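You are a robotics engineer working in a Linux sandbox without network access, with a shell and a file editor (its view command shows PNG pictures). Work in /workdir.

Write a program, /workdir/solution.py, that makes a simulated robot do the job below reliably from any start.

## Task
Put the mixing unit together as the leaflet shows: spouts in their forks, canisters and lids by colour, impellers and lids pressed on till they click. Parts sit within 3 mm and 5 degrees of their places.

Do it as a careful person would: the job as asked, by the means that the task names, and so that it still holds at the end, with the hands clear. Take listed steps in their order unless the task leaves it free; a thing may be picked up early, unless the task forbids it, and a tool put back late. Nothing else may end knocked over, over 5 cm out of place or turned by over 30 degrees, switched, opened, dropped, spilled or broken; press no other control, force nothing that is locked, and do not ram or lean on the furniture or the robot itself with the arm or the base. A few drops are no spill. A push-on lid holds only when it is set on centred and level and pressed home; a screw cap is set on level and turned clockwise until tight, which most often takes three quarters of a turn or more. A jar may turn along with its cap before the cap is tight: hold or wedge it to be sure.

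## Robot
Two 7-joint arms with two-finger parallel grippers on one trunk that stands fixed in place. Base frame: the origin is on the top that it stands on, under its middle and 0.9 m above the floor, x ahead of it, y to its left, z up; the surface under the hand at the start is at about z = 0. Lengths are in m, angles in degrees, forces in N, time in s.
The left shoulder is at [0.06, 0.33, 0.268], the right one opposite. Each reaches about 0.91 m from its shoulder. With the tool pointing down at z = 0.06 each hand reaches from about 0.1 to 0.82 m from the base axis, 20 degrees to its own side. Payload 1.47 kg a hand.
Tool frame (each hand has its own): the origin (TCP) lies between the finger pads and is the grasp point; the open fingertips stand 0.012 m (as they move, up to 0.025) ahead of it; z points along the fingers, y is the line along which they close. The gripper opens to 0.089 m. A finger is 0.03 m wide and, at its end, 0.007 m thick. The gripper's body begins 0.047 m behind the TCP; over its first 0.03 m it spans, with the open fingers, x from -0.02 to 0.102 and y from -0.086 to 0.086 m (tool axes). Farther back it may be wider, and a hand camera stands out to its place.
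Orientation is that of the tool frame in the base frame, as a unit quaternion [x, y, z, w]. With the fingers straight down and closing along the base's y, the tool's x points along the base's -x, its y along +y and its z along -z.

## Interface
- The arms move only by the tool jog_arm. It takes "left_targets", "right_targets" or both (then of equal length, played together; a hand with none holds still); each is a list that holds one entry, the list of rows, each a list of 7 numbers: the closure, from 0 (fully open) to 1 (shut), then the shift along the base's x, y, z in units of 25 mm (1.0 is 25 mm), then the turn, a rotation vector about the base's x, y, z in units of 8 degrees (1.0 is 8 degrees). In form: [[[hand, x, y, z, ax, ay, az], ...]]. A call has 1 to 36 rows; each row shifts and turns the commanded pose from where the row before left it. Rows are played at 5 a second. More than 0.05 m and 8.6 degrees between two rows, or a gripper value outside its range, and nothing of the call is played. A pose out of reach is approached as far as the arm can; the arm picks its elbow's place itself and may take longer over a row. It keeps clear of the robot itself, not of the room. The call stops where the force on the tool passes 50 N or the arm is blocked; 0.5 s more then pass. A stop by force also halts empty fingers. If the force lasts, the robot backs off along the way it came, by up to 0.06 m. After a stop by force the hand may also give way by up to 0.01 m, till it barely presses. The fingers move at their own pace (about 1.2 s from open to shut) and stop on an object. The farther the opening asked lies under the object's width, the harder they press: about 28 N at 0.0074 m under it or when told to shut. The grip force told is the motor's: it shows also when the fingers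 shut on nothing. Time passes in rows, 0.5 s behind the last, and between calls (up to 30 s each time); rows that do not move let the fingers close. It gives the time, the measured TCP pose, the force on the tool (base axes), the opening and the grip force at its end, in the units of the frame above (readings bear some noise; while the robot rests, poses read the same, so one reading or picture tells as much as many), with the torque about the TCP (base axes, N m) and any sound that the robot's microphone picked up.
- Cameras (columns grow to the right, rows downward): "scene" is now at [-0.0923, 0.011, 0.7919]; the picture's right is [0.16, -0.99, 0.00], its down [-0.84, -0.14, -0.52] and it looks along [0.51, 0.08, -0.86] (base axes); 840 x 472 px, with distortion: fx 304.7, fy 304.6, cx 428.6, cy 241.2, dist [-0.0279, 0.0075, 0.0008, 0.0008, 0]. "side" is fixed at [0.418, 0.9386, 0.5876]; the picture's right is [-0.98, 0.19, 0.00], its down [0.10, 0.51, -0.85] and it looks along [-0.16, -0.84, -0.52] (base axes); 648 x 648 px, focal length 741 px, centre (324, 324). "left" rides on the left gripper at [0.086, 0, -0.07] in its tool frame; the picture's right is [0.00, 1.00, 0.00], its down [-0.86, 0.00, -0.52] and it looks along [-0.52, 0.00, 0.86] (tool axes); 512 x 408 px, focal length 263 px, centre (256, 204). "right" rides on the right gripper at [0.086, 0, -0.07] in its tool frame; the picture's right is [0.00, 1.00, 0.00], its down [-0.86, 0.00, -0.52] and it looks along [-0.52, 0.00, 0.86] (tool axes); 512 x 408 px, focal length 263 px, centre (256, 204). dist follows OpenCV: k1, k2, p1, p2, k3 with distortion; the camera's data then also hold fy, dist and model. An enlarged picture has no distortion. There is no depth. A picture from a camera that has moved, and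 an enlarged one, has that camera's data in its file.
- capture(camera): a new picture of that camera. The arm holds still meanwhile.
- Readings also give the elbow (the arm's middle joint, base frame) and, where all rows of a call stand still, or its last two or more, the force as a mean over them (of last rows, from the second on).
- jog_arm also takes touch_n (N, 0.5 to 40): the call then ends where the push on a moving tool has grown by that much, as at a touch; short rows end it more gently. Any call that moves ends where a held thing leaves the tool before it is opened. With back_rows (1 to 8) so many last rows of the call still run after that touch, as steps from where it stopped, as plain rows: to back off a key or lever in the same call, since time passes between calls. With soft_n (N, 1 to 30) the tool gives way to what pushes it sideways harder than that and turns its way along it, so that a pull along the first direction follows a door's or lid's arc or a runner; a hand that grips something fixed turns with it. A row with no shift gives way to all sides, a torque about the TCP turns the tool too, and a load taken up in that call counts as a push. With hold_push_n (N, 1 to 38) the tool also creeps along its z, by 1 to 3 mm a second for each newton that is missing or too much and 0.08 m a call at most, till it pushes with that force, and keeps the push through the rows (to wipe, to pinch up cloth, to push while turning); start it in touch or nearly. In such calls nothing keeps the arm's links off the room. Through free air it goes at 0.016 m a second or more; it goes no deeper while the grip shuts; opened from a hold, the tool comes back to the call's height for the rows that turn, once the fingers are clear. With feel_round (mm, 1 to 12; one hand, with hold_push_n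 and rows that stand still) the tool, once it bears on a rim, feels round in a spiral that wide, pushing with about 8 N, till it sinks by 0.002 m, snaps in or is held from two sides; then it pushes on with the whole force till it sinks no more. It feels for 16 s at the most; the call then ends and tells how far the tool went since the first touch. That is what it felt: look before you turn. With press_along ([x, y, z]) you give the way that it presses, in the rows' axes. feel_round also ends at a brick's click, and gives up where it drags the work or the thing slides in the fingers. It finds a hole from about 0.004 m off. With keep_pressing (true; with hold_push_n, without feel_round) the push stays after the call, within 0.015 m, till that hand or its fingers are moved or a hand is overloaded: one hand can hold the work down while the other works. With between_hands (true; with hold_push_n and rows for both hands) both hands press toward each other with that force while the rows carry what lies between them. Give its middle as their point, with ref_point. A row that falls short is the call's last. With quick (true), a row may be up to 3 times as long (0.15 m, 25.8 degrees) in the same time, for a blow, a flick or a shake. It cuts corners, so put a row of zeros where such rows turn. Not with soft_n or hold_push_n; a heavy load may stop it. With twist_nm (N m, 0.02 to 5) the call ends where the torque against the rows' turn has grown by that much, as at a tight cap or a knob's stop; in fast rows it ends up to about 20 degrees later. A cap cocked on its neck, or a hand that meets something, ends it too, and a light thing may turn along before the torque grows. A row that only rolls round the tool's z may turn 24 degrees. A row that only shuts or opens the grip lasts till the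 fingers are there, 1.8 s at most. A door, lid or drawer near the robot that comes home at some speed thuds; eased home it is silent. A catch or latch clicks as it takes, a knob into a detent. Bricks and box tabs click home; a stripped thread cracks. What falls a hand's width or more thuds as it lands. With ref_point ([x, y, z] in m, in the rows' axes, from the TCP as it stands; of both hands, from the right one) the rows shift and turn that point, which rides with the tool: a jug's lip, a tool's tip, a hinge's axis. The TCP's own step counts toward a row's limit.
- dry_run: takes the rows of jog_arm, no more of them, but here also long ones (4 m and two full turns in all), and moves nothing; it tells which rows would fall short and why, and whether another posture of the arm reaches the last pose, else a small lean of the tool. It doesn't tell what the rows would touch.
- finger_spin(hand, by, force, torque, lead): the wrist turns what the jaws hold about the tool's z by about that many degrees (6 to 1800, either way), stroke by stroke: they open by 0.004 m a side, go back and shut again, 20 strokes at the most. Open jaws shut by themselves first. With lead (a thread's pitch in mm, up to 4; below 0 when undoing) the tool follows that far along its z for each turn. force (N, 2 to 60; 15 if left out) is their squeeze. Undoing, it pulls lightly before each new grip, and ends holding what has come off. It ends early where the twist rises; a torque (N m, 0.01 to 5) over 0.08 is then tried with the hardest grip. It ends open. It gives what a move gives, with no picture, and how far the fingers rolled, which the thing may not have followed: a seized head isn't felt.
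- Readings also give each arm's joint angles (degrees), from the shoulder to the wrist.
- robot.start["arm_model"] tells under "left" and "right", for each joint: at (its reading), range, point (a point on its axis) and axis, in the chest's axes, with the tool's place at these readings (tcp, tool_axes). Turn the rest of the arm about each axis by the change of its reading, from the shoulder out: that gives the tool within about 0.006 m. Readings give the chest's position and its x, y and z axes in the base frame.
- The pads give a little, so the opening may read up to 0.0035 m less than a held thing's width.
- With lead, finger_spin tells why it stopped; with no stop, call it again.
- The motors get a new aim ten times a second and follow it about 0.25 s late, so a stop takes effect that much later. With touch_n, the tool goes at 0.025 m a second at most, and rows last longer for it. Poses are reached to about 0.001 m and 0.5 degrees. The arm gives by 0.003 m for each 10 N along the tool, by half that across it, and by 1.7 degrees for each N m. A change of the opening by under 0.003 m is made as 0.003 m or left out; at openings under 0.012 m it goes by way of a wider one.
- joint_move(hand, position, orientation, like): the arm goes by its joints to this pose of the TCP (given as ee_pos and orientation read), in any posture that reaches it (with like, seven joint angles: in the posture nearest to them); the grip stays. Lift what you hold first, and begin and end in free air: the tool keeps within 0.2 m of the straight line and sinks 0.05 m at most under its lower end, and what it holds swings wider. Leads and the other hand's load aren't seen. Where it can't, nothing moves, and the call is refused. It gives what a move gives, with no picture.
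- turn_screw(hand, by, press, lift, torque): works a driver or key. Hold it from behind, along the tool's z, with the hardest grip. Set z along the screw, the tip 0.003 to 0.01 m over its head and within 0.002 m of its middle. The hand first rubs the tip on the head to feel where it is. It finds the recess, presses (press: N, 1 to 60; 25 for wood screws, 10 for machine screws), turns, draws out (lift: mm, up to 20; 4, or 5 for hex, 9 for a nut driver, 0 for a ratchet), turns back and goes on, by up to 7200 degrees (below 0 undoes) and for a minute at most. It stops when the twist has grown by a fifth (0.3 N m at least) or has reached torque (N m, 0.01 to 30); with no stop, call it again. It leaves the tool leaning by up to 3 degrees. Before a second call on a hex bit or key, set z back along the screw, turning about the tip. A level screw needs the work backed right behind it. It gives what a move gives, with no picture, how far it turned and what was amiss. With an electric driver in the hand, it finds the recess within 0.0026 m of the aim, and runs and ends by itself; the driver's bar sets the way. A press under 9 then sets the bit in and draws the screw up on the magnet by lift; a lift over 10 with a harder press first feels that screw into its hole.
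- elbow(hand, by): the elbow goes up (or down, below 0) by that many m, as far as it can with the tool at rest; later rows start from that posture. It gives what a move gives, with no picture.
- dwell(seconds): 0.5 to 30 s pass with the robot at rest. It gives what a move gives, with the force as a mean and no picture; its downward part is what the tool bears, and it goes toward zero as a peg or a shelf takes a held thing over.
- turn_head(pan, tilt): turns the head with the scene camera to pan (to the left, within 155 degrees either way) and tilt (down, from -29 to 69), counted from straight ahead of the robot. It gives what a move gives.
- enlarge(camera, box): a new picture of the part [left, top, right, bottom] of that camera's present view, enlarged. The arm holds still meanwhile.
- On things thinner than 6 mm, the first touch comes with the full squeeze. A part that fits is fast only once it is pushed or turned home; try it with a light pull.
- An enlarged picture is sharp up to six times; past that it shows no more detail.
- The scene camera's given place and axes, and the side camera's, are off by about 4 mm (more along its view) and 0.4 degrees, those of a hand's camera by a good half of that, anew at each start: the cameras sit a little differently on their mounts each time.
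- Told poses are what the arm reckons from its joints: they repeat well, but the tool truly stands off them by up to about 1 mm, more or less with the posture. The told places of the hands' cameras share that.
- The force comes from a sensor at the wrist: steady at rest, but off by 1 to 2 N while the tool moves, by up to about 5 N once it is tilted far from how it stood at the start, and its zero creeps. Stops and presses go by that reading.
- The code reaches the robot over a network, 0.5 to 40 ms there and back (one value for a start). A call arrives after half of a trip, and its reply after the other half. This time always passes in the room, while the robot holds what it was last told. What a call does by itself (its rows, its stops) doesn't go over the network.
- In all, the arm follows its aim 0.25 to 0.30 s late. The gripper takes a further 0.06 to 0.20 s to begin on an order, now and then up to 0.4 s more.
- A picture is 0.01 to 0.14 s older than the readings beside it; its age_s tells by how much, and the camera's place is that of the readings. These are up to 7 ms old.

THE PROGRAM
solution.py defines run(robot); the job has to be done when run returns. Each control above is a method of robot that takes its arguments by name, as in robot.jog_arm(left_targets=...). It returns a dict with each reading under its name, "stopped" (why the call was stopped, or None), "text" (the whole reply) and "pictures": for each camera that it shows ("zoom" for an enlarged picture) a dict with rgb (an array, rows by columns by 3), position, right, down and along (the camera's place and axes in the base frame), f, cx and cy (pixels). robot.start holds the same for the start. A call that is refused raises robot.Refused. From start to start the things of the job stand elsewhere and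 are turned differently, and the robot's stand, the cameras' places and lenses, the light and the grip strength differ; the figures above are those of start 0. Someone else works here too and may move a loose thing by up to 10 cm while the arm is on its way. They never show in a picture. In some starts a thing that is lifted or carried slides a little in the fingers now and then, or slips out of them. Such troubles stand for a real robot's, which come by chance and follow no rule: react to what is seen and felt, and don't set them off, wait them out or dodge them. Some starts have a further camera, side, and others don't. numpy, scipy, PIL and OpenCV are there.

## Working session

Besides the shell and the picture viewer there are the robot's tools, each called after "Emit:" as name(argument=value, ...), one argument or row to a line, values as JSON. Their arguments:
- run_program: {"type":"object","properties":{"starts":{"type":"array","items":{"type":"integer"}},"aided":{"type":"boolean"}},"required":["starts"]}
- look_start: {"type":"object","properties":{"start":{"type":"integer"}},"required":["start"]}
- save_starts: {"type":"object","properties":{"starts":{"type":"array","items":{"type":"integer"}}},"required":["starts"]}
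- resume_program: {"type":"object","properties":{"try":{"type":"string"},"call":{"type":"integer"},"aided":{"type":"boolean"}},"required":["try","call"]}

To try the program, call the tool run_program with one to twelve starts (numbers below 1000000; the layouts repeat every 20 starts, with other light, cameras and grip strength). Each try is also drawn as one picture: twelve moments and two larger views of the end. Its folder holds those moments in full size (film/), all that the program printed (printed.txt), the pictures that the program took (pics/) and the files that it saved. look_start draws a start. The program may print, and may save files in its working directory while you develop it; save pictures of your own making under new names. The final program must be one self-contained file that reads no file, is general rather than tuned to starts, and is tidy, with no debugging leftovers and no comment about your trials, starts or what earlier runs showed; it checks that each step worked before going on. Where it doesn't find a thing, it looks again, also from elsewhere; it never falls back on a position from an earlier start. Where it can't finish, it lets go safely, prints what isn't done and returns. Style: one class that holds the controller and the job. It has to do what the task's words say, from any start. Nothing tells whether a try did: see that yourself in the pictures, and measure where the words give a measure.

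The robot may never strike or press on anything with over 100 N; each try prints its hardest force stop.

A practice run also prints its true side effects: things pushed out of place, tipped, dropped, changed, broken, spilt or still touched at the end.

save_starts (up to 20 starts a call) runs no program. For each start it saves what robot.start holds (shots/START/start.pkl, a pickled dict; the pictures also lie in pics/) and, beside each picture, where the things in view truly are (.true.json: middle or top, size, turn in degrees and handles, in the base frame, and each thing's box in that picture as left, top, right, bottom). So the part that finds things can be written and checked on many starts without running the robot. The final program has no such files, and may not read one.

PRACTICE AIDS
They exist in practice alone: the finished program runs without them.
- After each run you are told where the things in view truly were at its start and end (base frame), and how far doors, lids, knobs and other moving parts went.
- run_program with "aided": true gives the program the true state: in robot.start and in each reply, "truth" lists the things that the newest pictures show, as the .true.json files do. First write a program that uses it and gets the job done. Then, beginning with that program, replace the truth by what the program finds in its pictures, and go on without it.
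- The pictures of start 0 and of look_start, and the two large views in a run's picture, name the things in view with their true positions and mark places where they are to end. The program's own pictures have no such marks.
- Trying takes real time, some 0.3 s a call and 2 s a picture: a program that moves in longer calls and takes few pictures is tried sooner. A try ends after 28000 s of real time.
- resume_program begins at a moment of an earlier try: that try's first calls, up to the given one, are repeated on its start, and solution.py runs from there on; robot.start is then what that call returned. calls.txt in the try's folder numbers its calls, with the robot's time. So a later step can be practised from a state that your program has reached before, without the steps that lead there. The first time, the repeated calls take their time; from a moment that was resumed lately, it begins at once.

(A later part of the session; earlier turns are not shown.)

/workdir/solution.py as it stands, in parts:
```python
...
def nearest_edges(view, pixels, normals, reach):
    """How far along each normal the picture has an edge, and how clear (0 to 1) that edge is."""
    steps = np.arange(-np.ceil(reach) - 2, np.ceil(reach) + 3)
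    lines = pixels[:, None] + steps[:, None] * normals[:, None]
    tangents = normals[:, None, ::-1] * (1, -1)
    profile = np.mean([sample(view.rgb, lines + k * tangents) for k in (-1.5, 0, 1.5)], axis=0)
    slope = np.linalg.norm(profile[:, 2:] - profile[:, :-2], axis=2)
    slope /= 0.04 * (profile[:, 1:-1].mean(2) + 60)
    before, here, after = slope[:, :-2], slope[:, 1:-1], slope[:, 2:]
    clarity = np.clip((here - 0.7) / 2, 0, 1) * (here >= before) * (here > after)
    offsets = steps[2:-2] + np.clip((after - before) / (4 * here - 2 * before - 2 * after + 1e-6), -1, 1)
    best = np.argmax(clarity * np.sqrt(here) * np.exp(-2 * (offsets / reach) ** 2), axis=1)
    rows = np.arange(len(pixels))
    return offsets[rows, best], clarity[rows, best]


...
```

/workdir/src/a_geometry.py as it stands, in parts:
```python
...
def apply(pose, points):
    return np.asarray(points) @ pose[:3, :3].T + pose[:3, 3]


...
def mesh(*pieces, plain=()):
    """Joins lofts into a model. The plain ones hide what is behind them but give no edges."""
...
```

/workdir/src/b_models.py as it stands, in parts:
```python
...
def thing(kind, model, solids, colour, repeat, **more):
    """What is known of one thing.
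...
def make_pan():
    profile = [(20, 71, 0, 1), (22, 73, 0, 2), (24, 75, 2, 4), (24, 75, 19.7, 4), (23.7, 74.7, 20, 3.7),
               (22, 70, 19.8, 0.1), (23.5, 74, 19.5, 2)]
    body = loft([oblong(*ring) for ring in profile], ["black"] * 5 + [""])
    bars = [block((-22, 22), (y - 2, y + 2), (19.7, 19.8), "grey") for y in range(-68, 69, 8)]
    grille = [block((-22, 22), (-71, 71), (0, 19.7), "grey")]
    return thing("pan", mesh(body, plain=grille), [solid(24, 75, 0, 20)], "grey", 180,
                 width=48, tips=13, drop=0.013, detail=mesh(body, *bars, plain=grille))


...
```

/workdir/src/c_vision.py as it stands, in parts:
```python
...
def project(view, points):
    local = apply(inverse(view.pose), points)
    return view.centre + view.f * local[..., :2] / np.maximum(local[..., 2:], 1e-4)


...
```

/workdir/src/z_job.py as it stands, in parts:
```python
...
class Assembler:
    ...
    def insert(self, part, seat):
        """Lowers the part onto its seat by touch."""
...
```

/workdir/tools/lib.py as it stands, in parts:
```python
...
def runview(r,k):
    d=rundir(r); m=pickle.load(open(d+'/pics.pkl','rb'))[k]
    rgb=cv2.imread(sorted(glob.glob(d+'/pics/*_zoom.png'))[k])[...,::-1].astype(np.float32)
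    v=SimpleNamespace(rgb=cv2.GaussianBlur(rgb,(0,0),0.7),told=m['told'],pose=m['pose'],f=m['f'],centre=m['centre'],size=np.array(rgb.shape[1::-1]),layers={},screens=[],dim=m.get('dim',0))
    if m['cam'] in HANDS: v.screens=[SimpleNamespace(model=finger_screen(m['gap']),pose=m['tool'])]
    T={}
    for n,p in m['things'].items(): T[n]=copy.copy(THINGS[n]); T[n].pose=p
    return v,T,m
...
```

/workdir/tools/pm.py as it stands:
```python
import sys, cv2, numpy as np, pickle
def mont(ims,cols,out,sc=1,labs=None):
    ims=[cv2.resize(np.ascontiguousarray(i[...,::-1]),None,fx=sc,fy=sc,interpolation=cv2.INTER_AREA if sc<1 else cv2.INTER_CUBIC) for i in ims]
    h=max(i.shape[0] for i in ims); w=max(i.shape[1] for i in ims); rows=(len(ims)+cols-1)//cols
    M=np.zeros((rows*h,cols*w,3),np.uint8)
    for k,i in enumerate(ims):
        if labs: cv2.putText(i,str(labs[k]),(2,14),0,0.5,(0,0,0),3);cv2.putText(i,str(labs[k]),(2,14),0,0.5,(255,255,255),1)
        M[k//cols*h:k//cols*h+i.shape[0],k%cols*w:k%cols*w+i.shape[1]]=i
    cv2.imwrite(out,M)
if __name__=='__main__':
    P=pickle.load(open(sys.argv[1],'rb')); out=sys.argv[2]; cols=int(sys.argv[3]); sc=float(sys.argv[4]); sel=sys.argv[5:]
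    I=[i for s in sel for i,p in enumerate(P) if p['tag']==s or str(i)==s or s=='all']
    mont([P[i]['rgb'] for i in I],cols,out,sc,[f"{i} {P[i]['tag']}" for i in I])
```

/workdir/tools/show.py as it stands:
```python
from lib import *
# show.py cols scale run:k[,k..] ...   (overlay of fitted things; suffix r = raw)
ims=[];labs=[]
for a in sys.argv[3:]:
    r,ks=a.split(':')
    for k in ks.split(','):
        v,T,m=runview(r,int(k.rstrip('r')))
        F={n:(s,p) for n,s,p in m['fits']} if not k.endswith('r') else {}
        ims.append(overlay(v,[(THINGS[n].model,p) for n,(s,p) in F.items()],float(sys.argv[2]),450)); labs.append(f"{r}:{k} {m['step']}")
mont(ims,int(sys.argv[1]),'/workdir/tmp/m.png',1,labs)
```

```bash
cd /workdir; sed -i 's/rows = np.arange(len(pixels))/rows = np.arange(len(best))/' src/c_vision.py; cat tools/t9.py; cat tools/lib.py; cat tools/rob.py; cat tools/rob2.sh; cd tools; export OMP_NUM_THREADS=1; python t9.py 0.01 9:18 9:13 19:12 0:20 2:14 16:11 13:20 0:16 19:11 9:20 16:13 19:15
```

```text
from lib import *
ims=[];labs=[]
for a in sys.argv[2:]:
    r,k=a.split(':'); v,T,m=runview(r,int(k)); it=copy.copy(THINGS['pan']); scr=[t for t in T.values() if t.name!='pan']; held=m['held']=='pan'
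    fr=leeway((3,0.5,3),(0.5,5,0.5),m['tool']) if held else leeway((5,5,1),(.5,.5,3))
    res={}
    for dy in range(-8,9,2):
        it.pose=T['pan'].pose@at(0,dy); s,q=follow(v,it,float(sys.argv[1]),fr,scr); d=tw(inverse(T['pan'].pose)@q); res.setdefault(round(d[1]),[]).append((s,dy,q))
    print(a,'held' if held else '',*[f'{y}:{max(x[0] for x in L):.2f}<-{L[0][1]}..{L[-1][1]}' for y,L in sorted(res.items())])
    q=max((x for L in res.values() for x in L),key=lambda x:x[0])[2]; ims.append(overlay(v,[(it.model,q)],0.6)); labs.append(a)
mont(ims,4,'/workdir/tmp/m.png',1,labs)
import pickle,sys,glob,json,time
sys.path.insert(0,'/workdir/tools')
for _f in sorted(glob.glob('/workdir/src/[a-y]_*.py')): exec(compile(open(_f).read(),_f,'exec'))
from pm import mont
np.set_printoptions(suppress=True,precision=2,linewidth=160)
def toolpose(st,h):
    T=shift(*st[h+'_ee_pos']); T[:3,:3]=Rotation.from_quat(st[h+'_orientation']).as_matrix(); return T
def overlay(view,items,sc=1,count=600):
    im=cv2.resize(np.clip(view.rgb,0,255).astype(np.uint8),None,fx=sc,fy=sc,interpolation=cv2.INTER_CUBIC)
    for k,(m,T) in enumerate(items):
        p=outline(view,m,T,[SimpleNamespace(model=it[0],pose=it[1]) for j,it in enumerate(items) if j!=k],count).points
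        for u in (project(view,p)+0.5)*sc-0.5: 
            x,y=int(round(u[0])),int(round(u[1])); im[y,x]=(255,0,255)
            if sc>1.2: im[y:y+2,x:x+2]=(255,0,255)
    return im
KIND={'mixer chassis':lambda:make_chassis(),'mixer drip pan':make_pan,'blue whipper chamber':make_chamber,'white mixer funnel':make_funnel,'black steam cover':make_cover,
 'green tea canister':lambda:make_canister('green'),'brown coffee canister':lambda:make_canister('brown'),'red impeller':make_impeller,'green canister lid':lambda:make_lid('green'),'brown canister lid':lambda:make_lid('brown')}
_M={}
import copy
def true_items(truth):
    out=[]
    for t in truth:
        if t['name'] not in KIND: continue
        if t['name'] not in _M: _M[t['name']]=KIND[t['name']]()
        it=copy.copy(_M[t['name']]); it.name=t['name']
        back={'chamber':0.0205,'canister':0.0245}.get(it.kind,0)
        it.pose=shift(t['centre'][0],t['centre'][1],t['foot_top_z'][0])@turn('z',t['yaw']-90)@shift(-back)
        out.append(it)
    return out
def load(run):
    P=pickle.load(open(f'/workdir/runs/{run}/pics.pkl','rb'))
    return P
def alltruth(P,upto=None):
    T={}
    for p in P[:upto]:
        for t in p.get('truth',[]): T[t['name'],tuple(t['centre'])]=t
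    return list(T.values())
def hview(p,corr=np.eye(4)):
    v=make_view(p,corr)
    if p['cam'] in HANDS: v.screens=[SimpleNamespace(model=finger_screen(p['st'][p['cam']+'_finger_gap']),pose=toolpose(p['st'],p['cam']))]
    return v
_C=make_chassis(); THINGS={t.name:t for t in [make_robot_base(),_C,make_leaflet(),*make_parts(_C)]}
def rundir(r): return sorted(glob.glob(f'/workdir/runs/*_start{r}'))[-1] if str(r).isdigit() else f'/workdir/runs/{r}'
def runview(r,k):
    d=rundir(r); m=pickle.load(open(d+'/pics.pkl','rb'))[k]
    rgb=cv2.imread(sorted(glob.glob(d+'/pics/*_zoom.png'))[k])[...,::-1].astype(np.float32)
    v=SimpleNamespace(rgb=cv2.GaussianBlur(rgb,(0,0),0.7),told=m['told'],pose=m['pose'],f=m['f'],centre=m['centre'],size=np.array(rgb.shape[1::-1]),layers={},screens=[],dim=m.get('dim',0))
    if m['cam'] in HANDS: v.screens=[SimpleNamespace(model=finger_screen(m['gap']),pose=m['tool'])]
    T={}
    for n,p in m['things'].items(): T[n]=copy.copy(THINGS[n]); T[n].pose=p
    return v,T,m
def tw(T): t=to_twist(T); return np.r_[t[:3]*1000,np.degrees(t[3:])]
def layout(i):
    T={}
    for f in glob.glob(f'/workdir/shots/{i}/pics/*.true.json'):
        for t in json.load(open(f))['things']: T[(t['name'],tuple(t['centre']))]=t
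    return true_items(T.values())
# rob.py variant runs... : scatter of tracking results under perturbed priors
import os
from lib import *
var=sys.argv[1]
src=open('/workdir/src/c_vision.py').read()
L="    clarity *= beside / np.max(beside * (clarity > 0.2), axis=1, keepdims=True).clip(beside)\n"
if var=='old': src=src.replace(L,'')
if var=='abs': src=src.replace(L,"    clarity *= beside.clip(0,1)\n")
for sub in var.split('+'):
    if '=>' in sub:
        a,b=sub.split('=>'); assert a in src,a; src=src.replace(a,b.replace('PLUS','+'))
exec(src)
rng=np.random.default_rng(1); R={}
for r in sys.argv[2:]:
    P=pickle.load(open(rundir(r)+'/pics.pkl','rb'))
    for k,m in enumerate(P):
        st=m['step'].split()[0] if m['step'].strip() else ''
        if st not in('plan','bring','check','set_down'): continue
        if not any(os.environ.get('KIND','') in f[0] for f in m['fits']): continue
        v,T,m=runview(r,k)
        if st=='bring' and v.f>275: v.dim=0.7
        for n,s,p in m['fits']:
            if os.environ.get('KIND','') not in n: continue
            it=copy.copy(THINGS[n]); held=n==m['held']; scr=[t for t in T.values() if t.name!=n]
            own=n in m['step']
            fr=leeway((3,0.5,3),(0.5,5,3 if it.kind=='chamber' else 0.5),m['tool']) if held else leeway((5,5,1),(.5,.5,3 if it.repeat else .1)) if own else leeway((5,5,.3),(.1,.1,2 if it.repeat else .1))
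            out=[];sc=[]
            for j in range(3):
                pose=nudged(it,T[n].pose,np.r_[rng.normal(0,[1.0,1.0,0.5 if own else 0])/1000,0,0,np.radians(rng.normal(0,.5))*bool(it.repeat)])
                it.pose=pose; s2,q=follow(v,it,0.005,fr,scr) if 'follow' in var else refine(v,it,pose,fr,scr); out.append(q[:3,3]*1000); sc.append(s2)
            out=np.array(out); e=np.linalg.norm(out-np.median(out,0),axis=1)
            R.setdefault((it.kind,'held' if held else 'own' if own else 'sup'),[]).append((e,min(sc),r,k))
tot=[];bad=[]
for key,L in sorted(R.items()):
    e=np.concatenate([x[0] for x in L]); tot+=list(e); bad+=[f'{key[0][:3]}@{x[2][4:]}:{x[3]}'.replace('start','') for x in L if x[0].max()>1]; print(f'{key[0][:4]:4s} {key[1]:4s} n{len(e):3d} p75 {np.percentile(e,75):.2f} >1mm {(e>1).sum():2d} min {min(x[1] for x in L):.2f}')
print(var,'mean',np.mean(tot).round(3),(np.array(tot)>1).sum())
if 'follow' in var: print(*bad,file=sys.stderr)
#!/bin/bash
cd /workdir/tools; export OMP_NUM_THREADS=1; RR=${RR:-"020_start9 020_start2 019_start16 020_start0 020_start19"}
python rob.py "$1" $RR > ../tmp/a.txt & python rob.py "$2" $RR > ../tmp/b.txt; wait
if [ -n "$3" ]; then paste ../tmp/a.txt <(cut -c15- ../tmp/b.txt) | head -n -1; fi; tail -qn1 ../tmp/[ab].txt
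9:18  -1:0.79<--6..4 0:0.88<--8..-8 1:0.78<-6..8
9:13  -1:0.78<--8..6 1:0.73<-8..8
19:12  0:0.90<--8..8
0:20  -6:0.47<--8..-8 -3:0.45<--6..-6 -2:0.51<--4..-2 0:0.31<-0..0 3:0.43<-2..2 6:0.43<-4..6 10:0.33<-8..8
2:14  -8:0.64<--8..-8 -7:0.63<--6..-6 -2:0.73<--4..0 2:0.63<-2..2 6:0.62<-4..8
16:11 held -9:0.54<--8..-8 -5:0.53<--6..-6 -2:0.63<--4..0 2:0.44<-2..2 3:0.51<-4..4 6:0.38<-6..6 9:0.40<-8..8
13:20 held -8:0.50<--8..-8 -3:0.54<--6..-2 1:0.51<-0..0 4:0.60<-2..6 9:0.60<-8..8
0:16  -10:0.57<--8..-8 0:0.71<--6..-6 5:0.79<--4..8 7:0.58<-6..6
19:11  3:0.96<--8..8
9:20 held 2:0.84<--8..4 6:0.48<-6..6 10:0.49<-8..8
16:13  -8:0.34<--8..-6 -1:0.37<-2..2 0:0.35<-0..0 5:0.53<--4..-2 6:0.54<-4..6 14:0.48<-8..8
19:15  0:0.67<--8..6 9:0.43<-8..8
```

View /workdir/tmp/m.png

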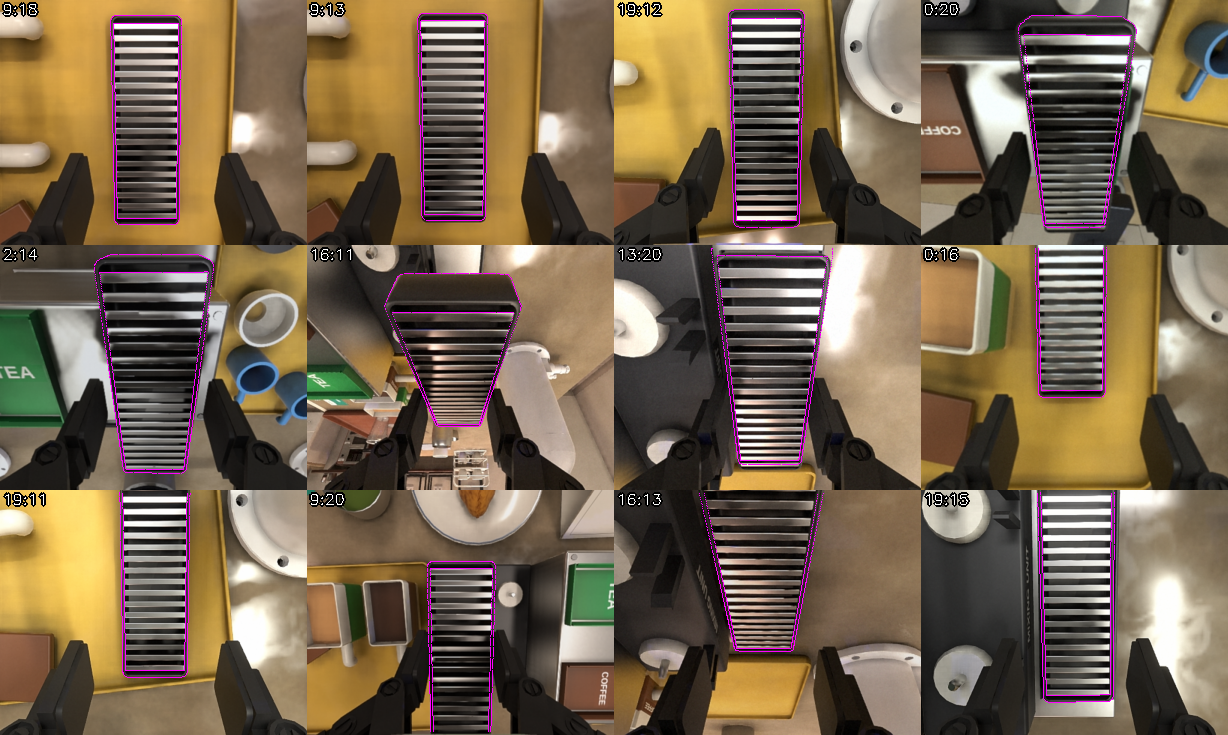

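```bash
cd /workdir; python - <<'E'
s=open('src/b_models.py').read()
s=s.replace('(19.7, 19.8), "grey") for y','(19.7, 19.8), "white") for y')
open('src/b_models.py','w').write(s)
s=open('tools/t9.py').read()
s=s.replace("scr=[t for","it.model=it.detail if os.environ.get('DET') else it.model; scr=[t for").replace("from lib import *","from lib import *\nimport os")
open('tools/t9.py','w').write(s)
E
cd tools; export OMP_NUM_THREADS=1; DET=1 python t9.py 0.01 9:18 9:13 19:12 0:20 2:14 16:11 13:20 0:16 19:11 9:20 16:13 19:15
```

```text
9:18  0:0.81<--8..0 8:0.71<--2..4 16:0.66<-6..8
9:13  0:0.81<--8..8 8:0.68<--2..2
19:12  -8:0.77<--8..-6 0:0.87<--4..2 8:0.82<-4..8
0:20  -8:0.31<--8..-8 -4:0.34<--6..-6 -3:0.29<--2..-2 -2:0.26<--4..-4 0:0.33<-0..0 2:0.32<-2..2 5:0.28<-6..6 6:0.26<-4..4 8:0.25<-8..8
2:14  -10:0.60<--8..-8 -5:0.42<--6..-6 -2:0.67<--4..0 2:0.43<-2..2 6:0.64<-4..8
16:11 held -9:0.59<--8..-8 -5:0.30<--6..-6 -2:0.66<--4..0 2:0.31<-2..2 6:0.52<-4..8
13:20 held -7:0.33<--8..-8 -4:0.77<--6..-2 1:0.37<-0..0 4:0.80<-2..6 9:0.35<-8..8
0:16  -4:0.66<--8..-8 4:0.69<--6..6 12:0.58<-8..8
19:11  -5:0.74<--8..-6 3:0.89<--4..8
9:20 held -6:0.65<--8..-8 1:0.56<-2..2 2:0.79<--6..6 10:0.72<-8..8
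16:13  -9:0.23<--6..-6 -8:0.19<--8..-8 -5:0.21<--4..-4 -1:0.19<-0..0 1:0.23<--2..2 3:0.20<-4..4 8:0.21<-6..8
19:15  -8:0.74<--8..-4 0:0.79<--2..4 8:0.78<-6..8
```

```bash
cd /workdir; python - <<'E'
s=open('src/b_models.py').read()
s=s.replace('thing("pan", mesh(body, plain=grille)','thing("pan", mesh(body, bars[0], bars[-1], plain=grille)')
open('src/b_models.py','w').write(s)
E
cd tools; export OMP_NUM_THREADS=1; python t9.py 0.01 9:18 9:13 19:12 0:20 2:14 16:11 13:20 0:16 19:11 9:20 16:13 19:15; python - <<'E'
import sys; sys.path.insert(0,'/workdir/tools')
from lib import *
ims=[]
for r,k in ((0,20),(2,14),(13,20),(19,15)):
    v,T,m=runview(r,k); p=T['pan'].pose
    for y in (-0.07,0.07):
        u=project(v,apply(p,(0,y,0.02))).clip(50,v.size-51).astype(int)
        c=v.rgb[u[1]-50:u[1]+50,max(0,u[0]-100):u[0]+100]
        ims.append(cv2.resize((255*(c/255)**0.6).astype(np.uint8),(400,200),interpolation=cv2.INTER_CUBIC))
mont(ims,2,'/workdir/tmp/m.png',1,['']*8)
E
```

```text
9:18  -1:0.69<--2..4 0:0.90<--8..-4 3:0.61<-2..2 7:0.57<-6..8
9:13  -1:0.82<--8..2 0:0.86<--6..0 2:0.58<-4..4 7:0.56<-6..8
19:12  0:0.90<--8..8 4:0.59<-4..4
0:20  -10:0.58<--8..-8 -6:0.51<--6..-6 -2:0.57<--4..8 2:0.36<-0..0 3:0.42<-2..2 5:0.37<-4..4
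2:14  -8:0.54<--8..-8 -7:0.54<--6..-6 -2:0.70<--4..0 2:0.62<-2..4 6:0.67<-6..8
16:11 held -9:0.58<--8..-8 -6:0.48<--6..-6 -2:0.64<--4..0 2:0.45<-2..6 3:0.45<-4..4 9:0.33<-8..8
13:20 held -4:0.59<--6..-6 -3:0.62<--8..-2 1:0.63<-0..0 4:0.69<-2..6 9:0.57<-8..8
0:16  -7:0.62<-0..0 1:0.61<--8..8 2:0.48<-2..2 4:0.73<--4..-2 6:0.48<-4..6
19:11  4:0.89<--8..8
9:20 held 2:0.85<--8..4 6:0.56<-6..6 10:0.76<-8..8
16:13  -7:0.35<--8..-6 0:0.36<-0..0 2:0.32<-2..2 6:0.61<--4..-2 7:0.59<-6..6 14:0.54<-4..8
19:15  1:0.72<--8..4 9:0.63<-6..8
```

View /workdir/tmp/m.png

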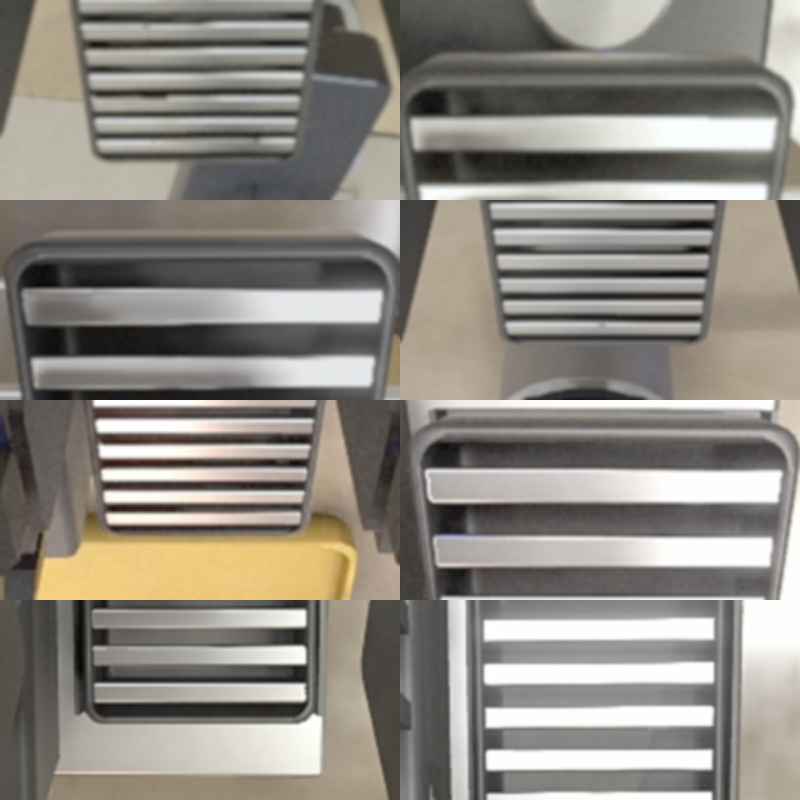

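```bash
cd /workdir; time tools/rob2.sh follow "follow+15 * distance=>8 * distance" 1; cat tools/det.py
```

```text
cani held n 36 p75 0.07 >1mm  0 min 0.48	 p75 0.05 >1mm  0 min 0.48
cani own  n 51 p75 0.02 >1mm  0 min 0.47	 p75 0.02 >1mm  0 min 0.47
cani sup  n 30 p75 0.01 >1mm  0 min 0.41	 p75 0.01 >1mm  0 min 0.41
cham held n 36 p75 0.03 >1mm  0 min 0.51	 p75 0.03 >1mm  0 min 0.51
cham own  n 54 p75 0.03 >1mm  0 min 0.58	 p75 0.03 >1mm  0 min 0.58
cham sup  n 36 p75 0.00 >1mm  0 min 0.68	 p75 0.00 >1mm  0 min 0.68
chas sup  n168 p75 0.06 >1mm 10 min 0.17	 p75 0.06 >1mm  9 min 0.17
cove held n 36 p75 0.03 >1mm  0 min 0.54	 p75 0.03 >1mm  0 min 0.54
cove own  n 54 p75 0.05 >1mm  0 min 0.46	 p75 0.05 >1mm  0 min 0.46
funn held n 36 p75 0.02 >1mm  0 min 0.47	 p75 0.02 >1mm  0 min 0.47
funn own  n 54 p75 0.02 >1mm  0 min 0.30	 p75 0.02 >1mm  0 min 0.30
funn sup  n 36 p75 0.00 >1mm  0 min 0.42	 p75 0.00 >1mm  0 min 0.42
impe held n 36 p75 0.29 >1mm  2 min 0.52	 p75 0.30 >1mm  3 min 0.52
impe own  n 54 p75 0.17 >1mm  0 min 0.64	 p75 0.17 >1mm  0 min 0.64
lid  held n 30 p75 0.02 >1mm  0 min 0.50	 p75 0.02 >1mm  0 min 0.50
lid  own  n 36 p75 0.05 >1mm  2 min 0.82	 p75 0.05 >1mm  2 min 0.82
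pan  held n 30 p75 0.10 >1mm  4 min 0.36	 p75 0.10 >1mm  4 min 0.36
pan  own  n 60 p75 0.78 >1mm 15 min 0.39	 p75 0.47 >1mm 14 min 0.39
follow mean 0.15 33
follow+15 * distance=>8 * distance mean 0.145 32
from lib import *
R={}
for s in (20,22,26,29,31,33,39):
    P=load(f'006_start{s}')
    items=true_items(alltruth(P))
    for k in map(int,sys.argv[2:]):
        v=hview(P[k]); v.screens.append(make_robot_base())
        for it in items:
            if it.kind not in sys.argv[1]: continue
            t=time.time()
            scr=[o for o in items if o is not it and (o.kind in('chassis','canister') or o.name==it.name)]
            sc,pose=discover(v,it,shift(z=it.pose[2,3]),scr,(0.3,0,0),1); t=time.time()-t
            r=R.setdefault(it.name,dict(good=[],bad=[],miss=[],t=[])); r['t'].append(t)
            ok=pose is not None and distance(pose,it.pose)<(0.025 if k<2 else 0.007) and (not it.repeat or abs(wrap(heading(pose)-heading(it.pose),it.repeat))<5)
            if pose is not None: r['good' if ok else 'bad'].append((sc,s,k,round(distance(pose,it.pose)*1000)))
            if not ok and in_frame(v,apply(it.pose,it.corners)).all(): r['miss'].append((s,k))
for n,r in R.items():
    f=lambda L:' '.join(f'{a:.2f}@{s},{k},{q}' for a,s,k,q in L)
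    print(n,len(r['good']),'t',np.mean(r['t']).round(2),'miss',r['miss'])
    print('   good',f(sorted(r['good'])[:4]),'   bad',f(sorted(r['bad'])[::-1][:4]))cha@9:66 cha@9:70 cha@2:16 cha@2:60 cha@2:61 cha@2:66 cha@16:64 cha@16:65 imp@9:26 imp@2:25 lid@9:80 lid@2:73 pan@9:21 pan@2:15 pan@16:11 pan@9:14 pan@9:18 pan@9:19 pan@16:13 pan@0:16 pan@0:17 pan@0:19 pan@0:20 pan@19:15
cha@9:70 cha@2:16 cha@2:60 cha@2:61 cha@2:66 cha@16:64 cha@16:65 imp@9:26 imp@2:25 lid@9:80 lid@2:73 pan@9:21 pan@2:15 pan@16:11 pan@9:14 pan@9:18 pan@9:19 pan@16:13 pan@0:16 pan@0:17 pan@0:19 pan@0:20 pan@19:15

real	2m38.074s
user	5m12.894s
sys	0m0.388s
```

```bash
cd /workdir; cat tools/lg.sh; grep -n "MOUNT\|!!" runs/020_start13/log.txt | head -30
```

```text
#!/bin/bash
# lg.sh start [from-pattern] [lines]: compact log (J=1 keeps joints, Q=1 drops plain moves)
d=$(ls -d /workdir/runs/*_start$1 2>/dev/null | tail -1); [ -z "$d" ] && d=/workdir/runs/$1
j='s/ J \[[^]]*\]//'; [ -n "$J" ] && j=''
q=''; [ -n "$Q" ] && q='/^  #[0-9]+ t[0-9.]+ r[0-9]+ \[[^a-eh-zA-EG-Z]*$/d'
sed -E "s/jog_arm (left|right)_targets=/r/; s/, /,/g; s/ +$//; s/stopped in row [0-9]+ \((left|right) hand\): //; $j" $d/log.txt | sed -E "$q" | grep -m1 -A${3:-60} -E "${2:-.}" | cut -c1-${W:-150}
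56:MOUNT PAN right
66: !! no hand can take it where it lies
98:MOUNT PAN right
163:MOUNT TEA IMPELLER left
207:MOUNT COFFEE IMPELLER right
218: !! the arm fell short
247:MOUNT COFFEE IMPELLER right
257: !! the arm fell short
286:MOUNT COFFEE IMPELLER right
296: !! the arm fell short
325:MOUNT COFFEE IMPELLER right
335: !! the arm fell short
```

```bash
cd /workdir; sed -n '54,67p;200,222p;247,258p' runs/020_start13/log.txt | cut -c1-330; cd tools;  export OMP_NUM_THREADS=1; (python det.py canister,lid 2 6 > ../tmp/a.txt &  python det.py pan,impeller,funnel,cover,chamber 2 6 > ../tmp/b.txt; wait); cat ../tmp/[ab].txt
```

```text
    disc coffee cover 0.66 (382.1,-214.5,0.0 h-0.0 t0.0) 0.1s
    disc tea lid 0.82 (361.7,-305.2,0.0 h0.1 t0.0) 0.2s
MOUNT PAN right
 take pan right
 plan pan right
  #36 dry {'right hand would fall short': 'row 6 (row 6: the arm would meet the other arm; short by 0.021 m and 1.0 degrees; another posture of the arm reaches the last pose)'}
  #37 dry {'right hand would fall short': "row 8 (row 8: the arm would meet the robot's body; short by 0.006 m and 0.0 degrees; no clear posture reaches the last pose from here; it does with the tool turned by [1.0, 14.0, 6.0] degrees about the base axes)"}
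  #38 t77.4 jog_arm right_targets=21 [250.0, -658.7, 300.2] F [-0.2, -0.1, -0.3] g 0.0887 J [23, -50, -57, 121, -40, 92, -43]  
  #39 dry {'left hand would fall short': "row 11 (row 11: the arm would meet the robot's body; short by 0.006 m and 0.0 degrees; no clear posture reaches the last pose from here; it does with the tool turned by [1.0, 14.0, 6.0] degrees about the base axes)"}
  #40 dry {'left hand would fall short': "row 10 (row 10: the arm would meet the robot's body; short by 0.007 m and 0.0 degrees; no clear posture reaches the last pose from here; it does with the tool turned by [-10.0, 10.0, 4.0] degrees about the base axes)"}
  #41 dry {'right hand would fall short': 'row 13 (row 13: the arm would meet the other arm; short by 0.02 m and 2.0 degrees; another posture of the arm reaches the last pose)'}
  #42 dry {'right hand would fall short': "row 15 (row 15: the arm would meet the robot's body; short by 0.006 m and 0.0 degrees; no clear posture reaches the last pose from here; it does with the tool turned by [-10.0, 10.0, 4.0] degrees about the base axes)"}
 !! no hand can take it where it lies
 recover pan right
  #124 t197.9 jog_arm right_targets=1 [253.6, 110.5, 95.2] F [-1.5, -6.1, 15.7] g 0.0 J [87, 14, -21, 124, 8, 43, -119]  
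  #125 t198.6 jog_arm right_targets=1 [253.6, 110.5, 95.0] F [-2.9, -8.1, 23.0] g 0.0 J [87, 14, -21, 124, 8, 43, -119]  
  #126 t199.4 jog_arm right_targets=1 [253.3, 110.7, 94.8] F [-2.2, -6.6, 28.1] g 0.0 J [87, 14, -21, 125, 8, 42, -119]  
  #127 t200.1 jog_arm right_targets=1 [253.4, 110.6, 93.9] F [-3.5, -8.5, 33.9] g 0.0 J [87, 14, -21, 125, 8, 42, -120]  {'heard': 'snap'}
  #128 t200.9 jog_arm right_targets=1 [253.1, 110.3, 94.3] F [0.0, -0.5, 1.2] g 0.0 J [86, 14, -21, 124, 7, 43, -119]  
  #129 t201.7 jog_arm right_targets=1 [252.3, 109.5, 134.4] F [0.1, -0.2, -0.1] g 0.0 J [87, 9, -21, 123, 4, 48, -117]  
    proud 0.23
MOUNT COFFEE IMPELLER right
 take coffee impeller right
 plan coffee impeller right
  #130 dry {'right hand would fall short': "row 14 (row 14: the arm would meet the robot's body; short by 0.016 m and 0.0 degrees; no clear posture reaches the last pose from here; it does with the tool turned by [-9.0, -26.0, 13.0] degrees about the base axes)"}
  #131 t209.1 jog_arm right_targets=32 [249.1, -658.6, 299.4] F [0.3, -0.2, -0.3] g 0.0887 J [8, -37, -52, 123, -28, 83, -54]  
    pick left (155.8,-295.7,41.8 h20.0 t36.0) polar [  0.62 -68.05  88.05]
  #133 t217.8 jog_arm left_targets=36 [263.7, -219.1, 150.7] F [0.1, -0.3, -0.1] g 0.026 J [58, 32, 0, 88, 34, 72, 61]  
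  #134 t219.3 jog_arm left_targets=4 [193.8, -281.9, 98.4] F [0.7, 0.2, 0.1] g 0.026 J [64, 41, 4, 86, 39, 62, 65]  
  #135 pic 27 left f428
    reg coffee impeller 0.83 d [-0.3 0.3 0.0 -0.0 0.1 -0.0]
  #136 t222.6 jog_arm left_targets=15 touch_n=5 [163.5, -292.0, 54.1] F [0.6, -0.1, 0.5] g 0.026 J [66, 44, 5, 87, 40, 56, 64]  {'left hand out of reach, approached as far as the arm can': "row 13 (row 13: the arm would meet the robot's body; short by 0.005 m and 0.0 degrees)"}
 !! the arm fell short
 recover coffee impeller left
  #137 t223.7 jog_arm left_targets=2 [163.6, -292.3, 114.1] F [0.8, 0.3, 0.1] g 0.026 J [66, 39, 5, 86, 38, 61, 69]  
 stocktake  left
 search  left
MOUNT COFFEE IMPELLER right
 take coffee impeller right
 plan coffee impeller right
  #155 t268.5 jog_arm right_targets=21 [249.7, -659.4, 299.9] F [0.4, -0.2, 0.0] g 0.0887 J [8, -36, -52, 123, -28, 83, -54]  
    pick left (155.7,-295.6,41.8 h20.0 t36.0) polar [  0.62 -68.05  88.05]
  #157 t277.4 jog_arm left_targets=36 [264.4, -217.9, 150.9] F [0.4, 0.0, 0.3] g 0.0257 J [58, 32, -1, 88, 34, 72, 60]  
  #158 t279.0 jog_arm left_targets=5 [194.6, -281.8, 99.4] F [0.6, 0.2, 0.8] g 0.0257 J [64, 41, 4, 85, 38, 63, 66]  
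  #159 pic 32 left f428
    reg coffee impeller 0.84 d [-0.1 0.3 -0.0 -0.0 0.1 -0.0]
  #160 t282.5 jog_arm left_targets=16 touch_n=5 [163.4, -291.6, 52.5] F [0.6, 0.4, 0.3] g 0.0257 J [66, 45, 5, 87, 40, 56, 65]  {'left hand out of reach, approached as far as the arm can': "row 14 (row 14: the arm would meet the robot's body; short by 0.005 m and 0.0 degrees)"}
 !! the arm fell short
 recover coffee impeller left
green tea canister 7 t 1.01 miss []
   good 0.62@26,6,1 0.63@29,6,5 0.65@20,6,3 0.77@33,6,3    bad 0.08@33,2,429 0.07@39,2,434 0.07@29,2,592 0.05@26,2,432
brown coffee canister 7 t 0.56 miss []
   good 0.70@29,6,5 0.78@39,6,4 0.78@20,6,2 0.84@33,6,3    bad 0.05@29,2,603 0.04@20,2,509 0.03@26,2,509 0.03@22,2,489
green canister lid 7 t 0.09 miss []
   good 0.62@39,2,2 0.74@33,2,4 0.91@26,2,2 0.93@29,2,1    bad 
brown canister lid 6 t 0.26 miss [(31, 6)]
   good 0.43@33,6,1 0.48@29,6,5 0.68@39,6,2 0.69@22,6,2    bad 0.69@31,6,10 0.08@22,2,828 0.02@29,2,719 0.02@20,2,721
mixer drip pan 7 t 0.75 miss []
   good 0.32@29,6,2 0.71@22,6,2 0.71@33,6,1 0.72@26,6,3    bad 0.27@22,2,627 0.26@29,2,582 0.20@26,2,695 0.14@33,2,644
blue whipper chamber 14 t 0.14 miss []
   good 0.57@39,2,1 0.62@26,2,3 0.64@26,2,3 0.65@39,2,2    bad 
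white mixer funnel 14 t 0.26 miss []
   good 0.67@26,2,1 0.70@39,2,2 0.72@39,2,1 0.73@26,2,2    bad 0.33@39,6,574 0.33@39,6,493 0.31@20,6,690 0.31@20,6,603
black steam cover 14 t 0.2 miss []
   good 0.56@39,2,2 0.62@39,2,3 0.67@26,2,2 0.67@33,2,5    bad 0.29@26,6,655 0.29@26,6,580 0.23@22,6,658 0.23@22,6,569
red impeller 14 t 0.05 miss []
   good 0.67@39,2,0 0.70@31,2,5 0.71@33,2,4 0.71@39,2,0    bad 0.03@26,6,856 0.03@26,6,833
```

```bash
cd /workdir/tools; python show.py 3 0.8 9:66,70 2:60,61 16:64,65
```

```text
(no output)
```

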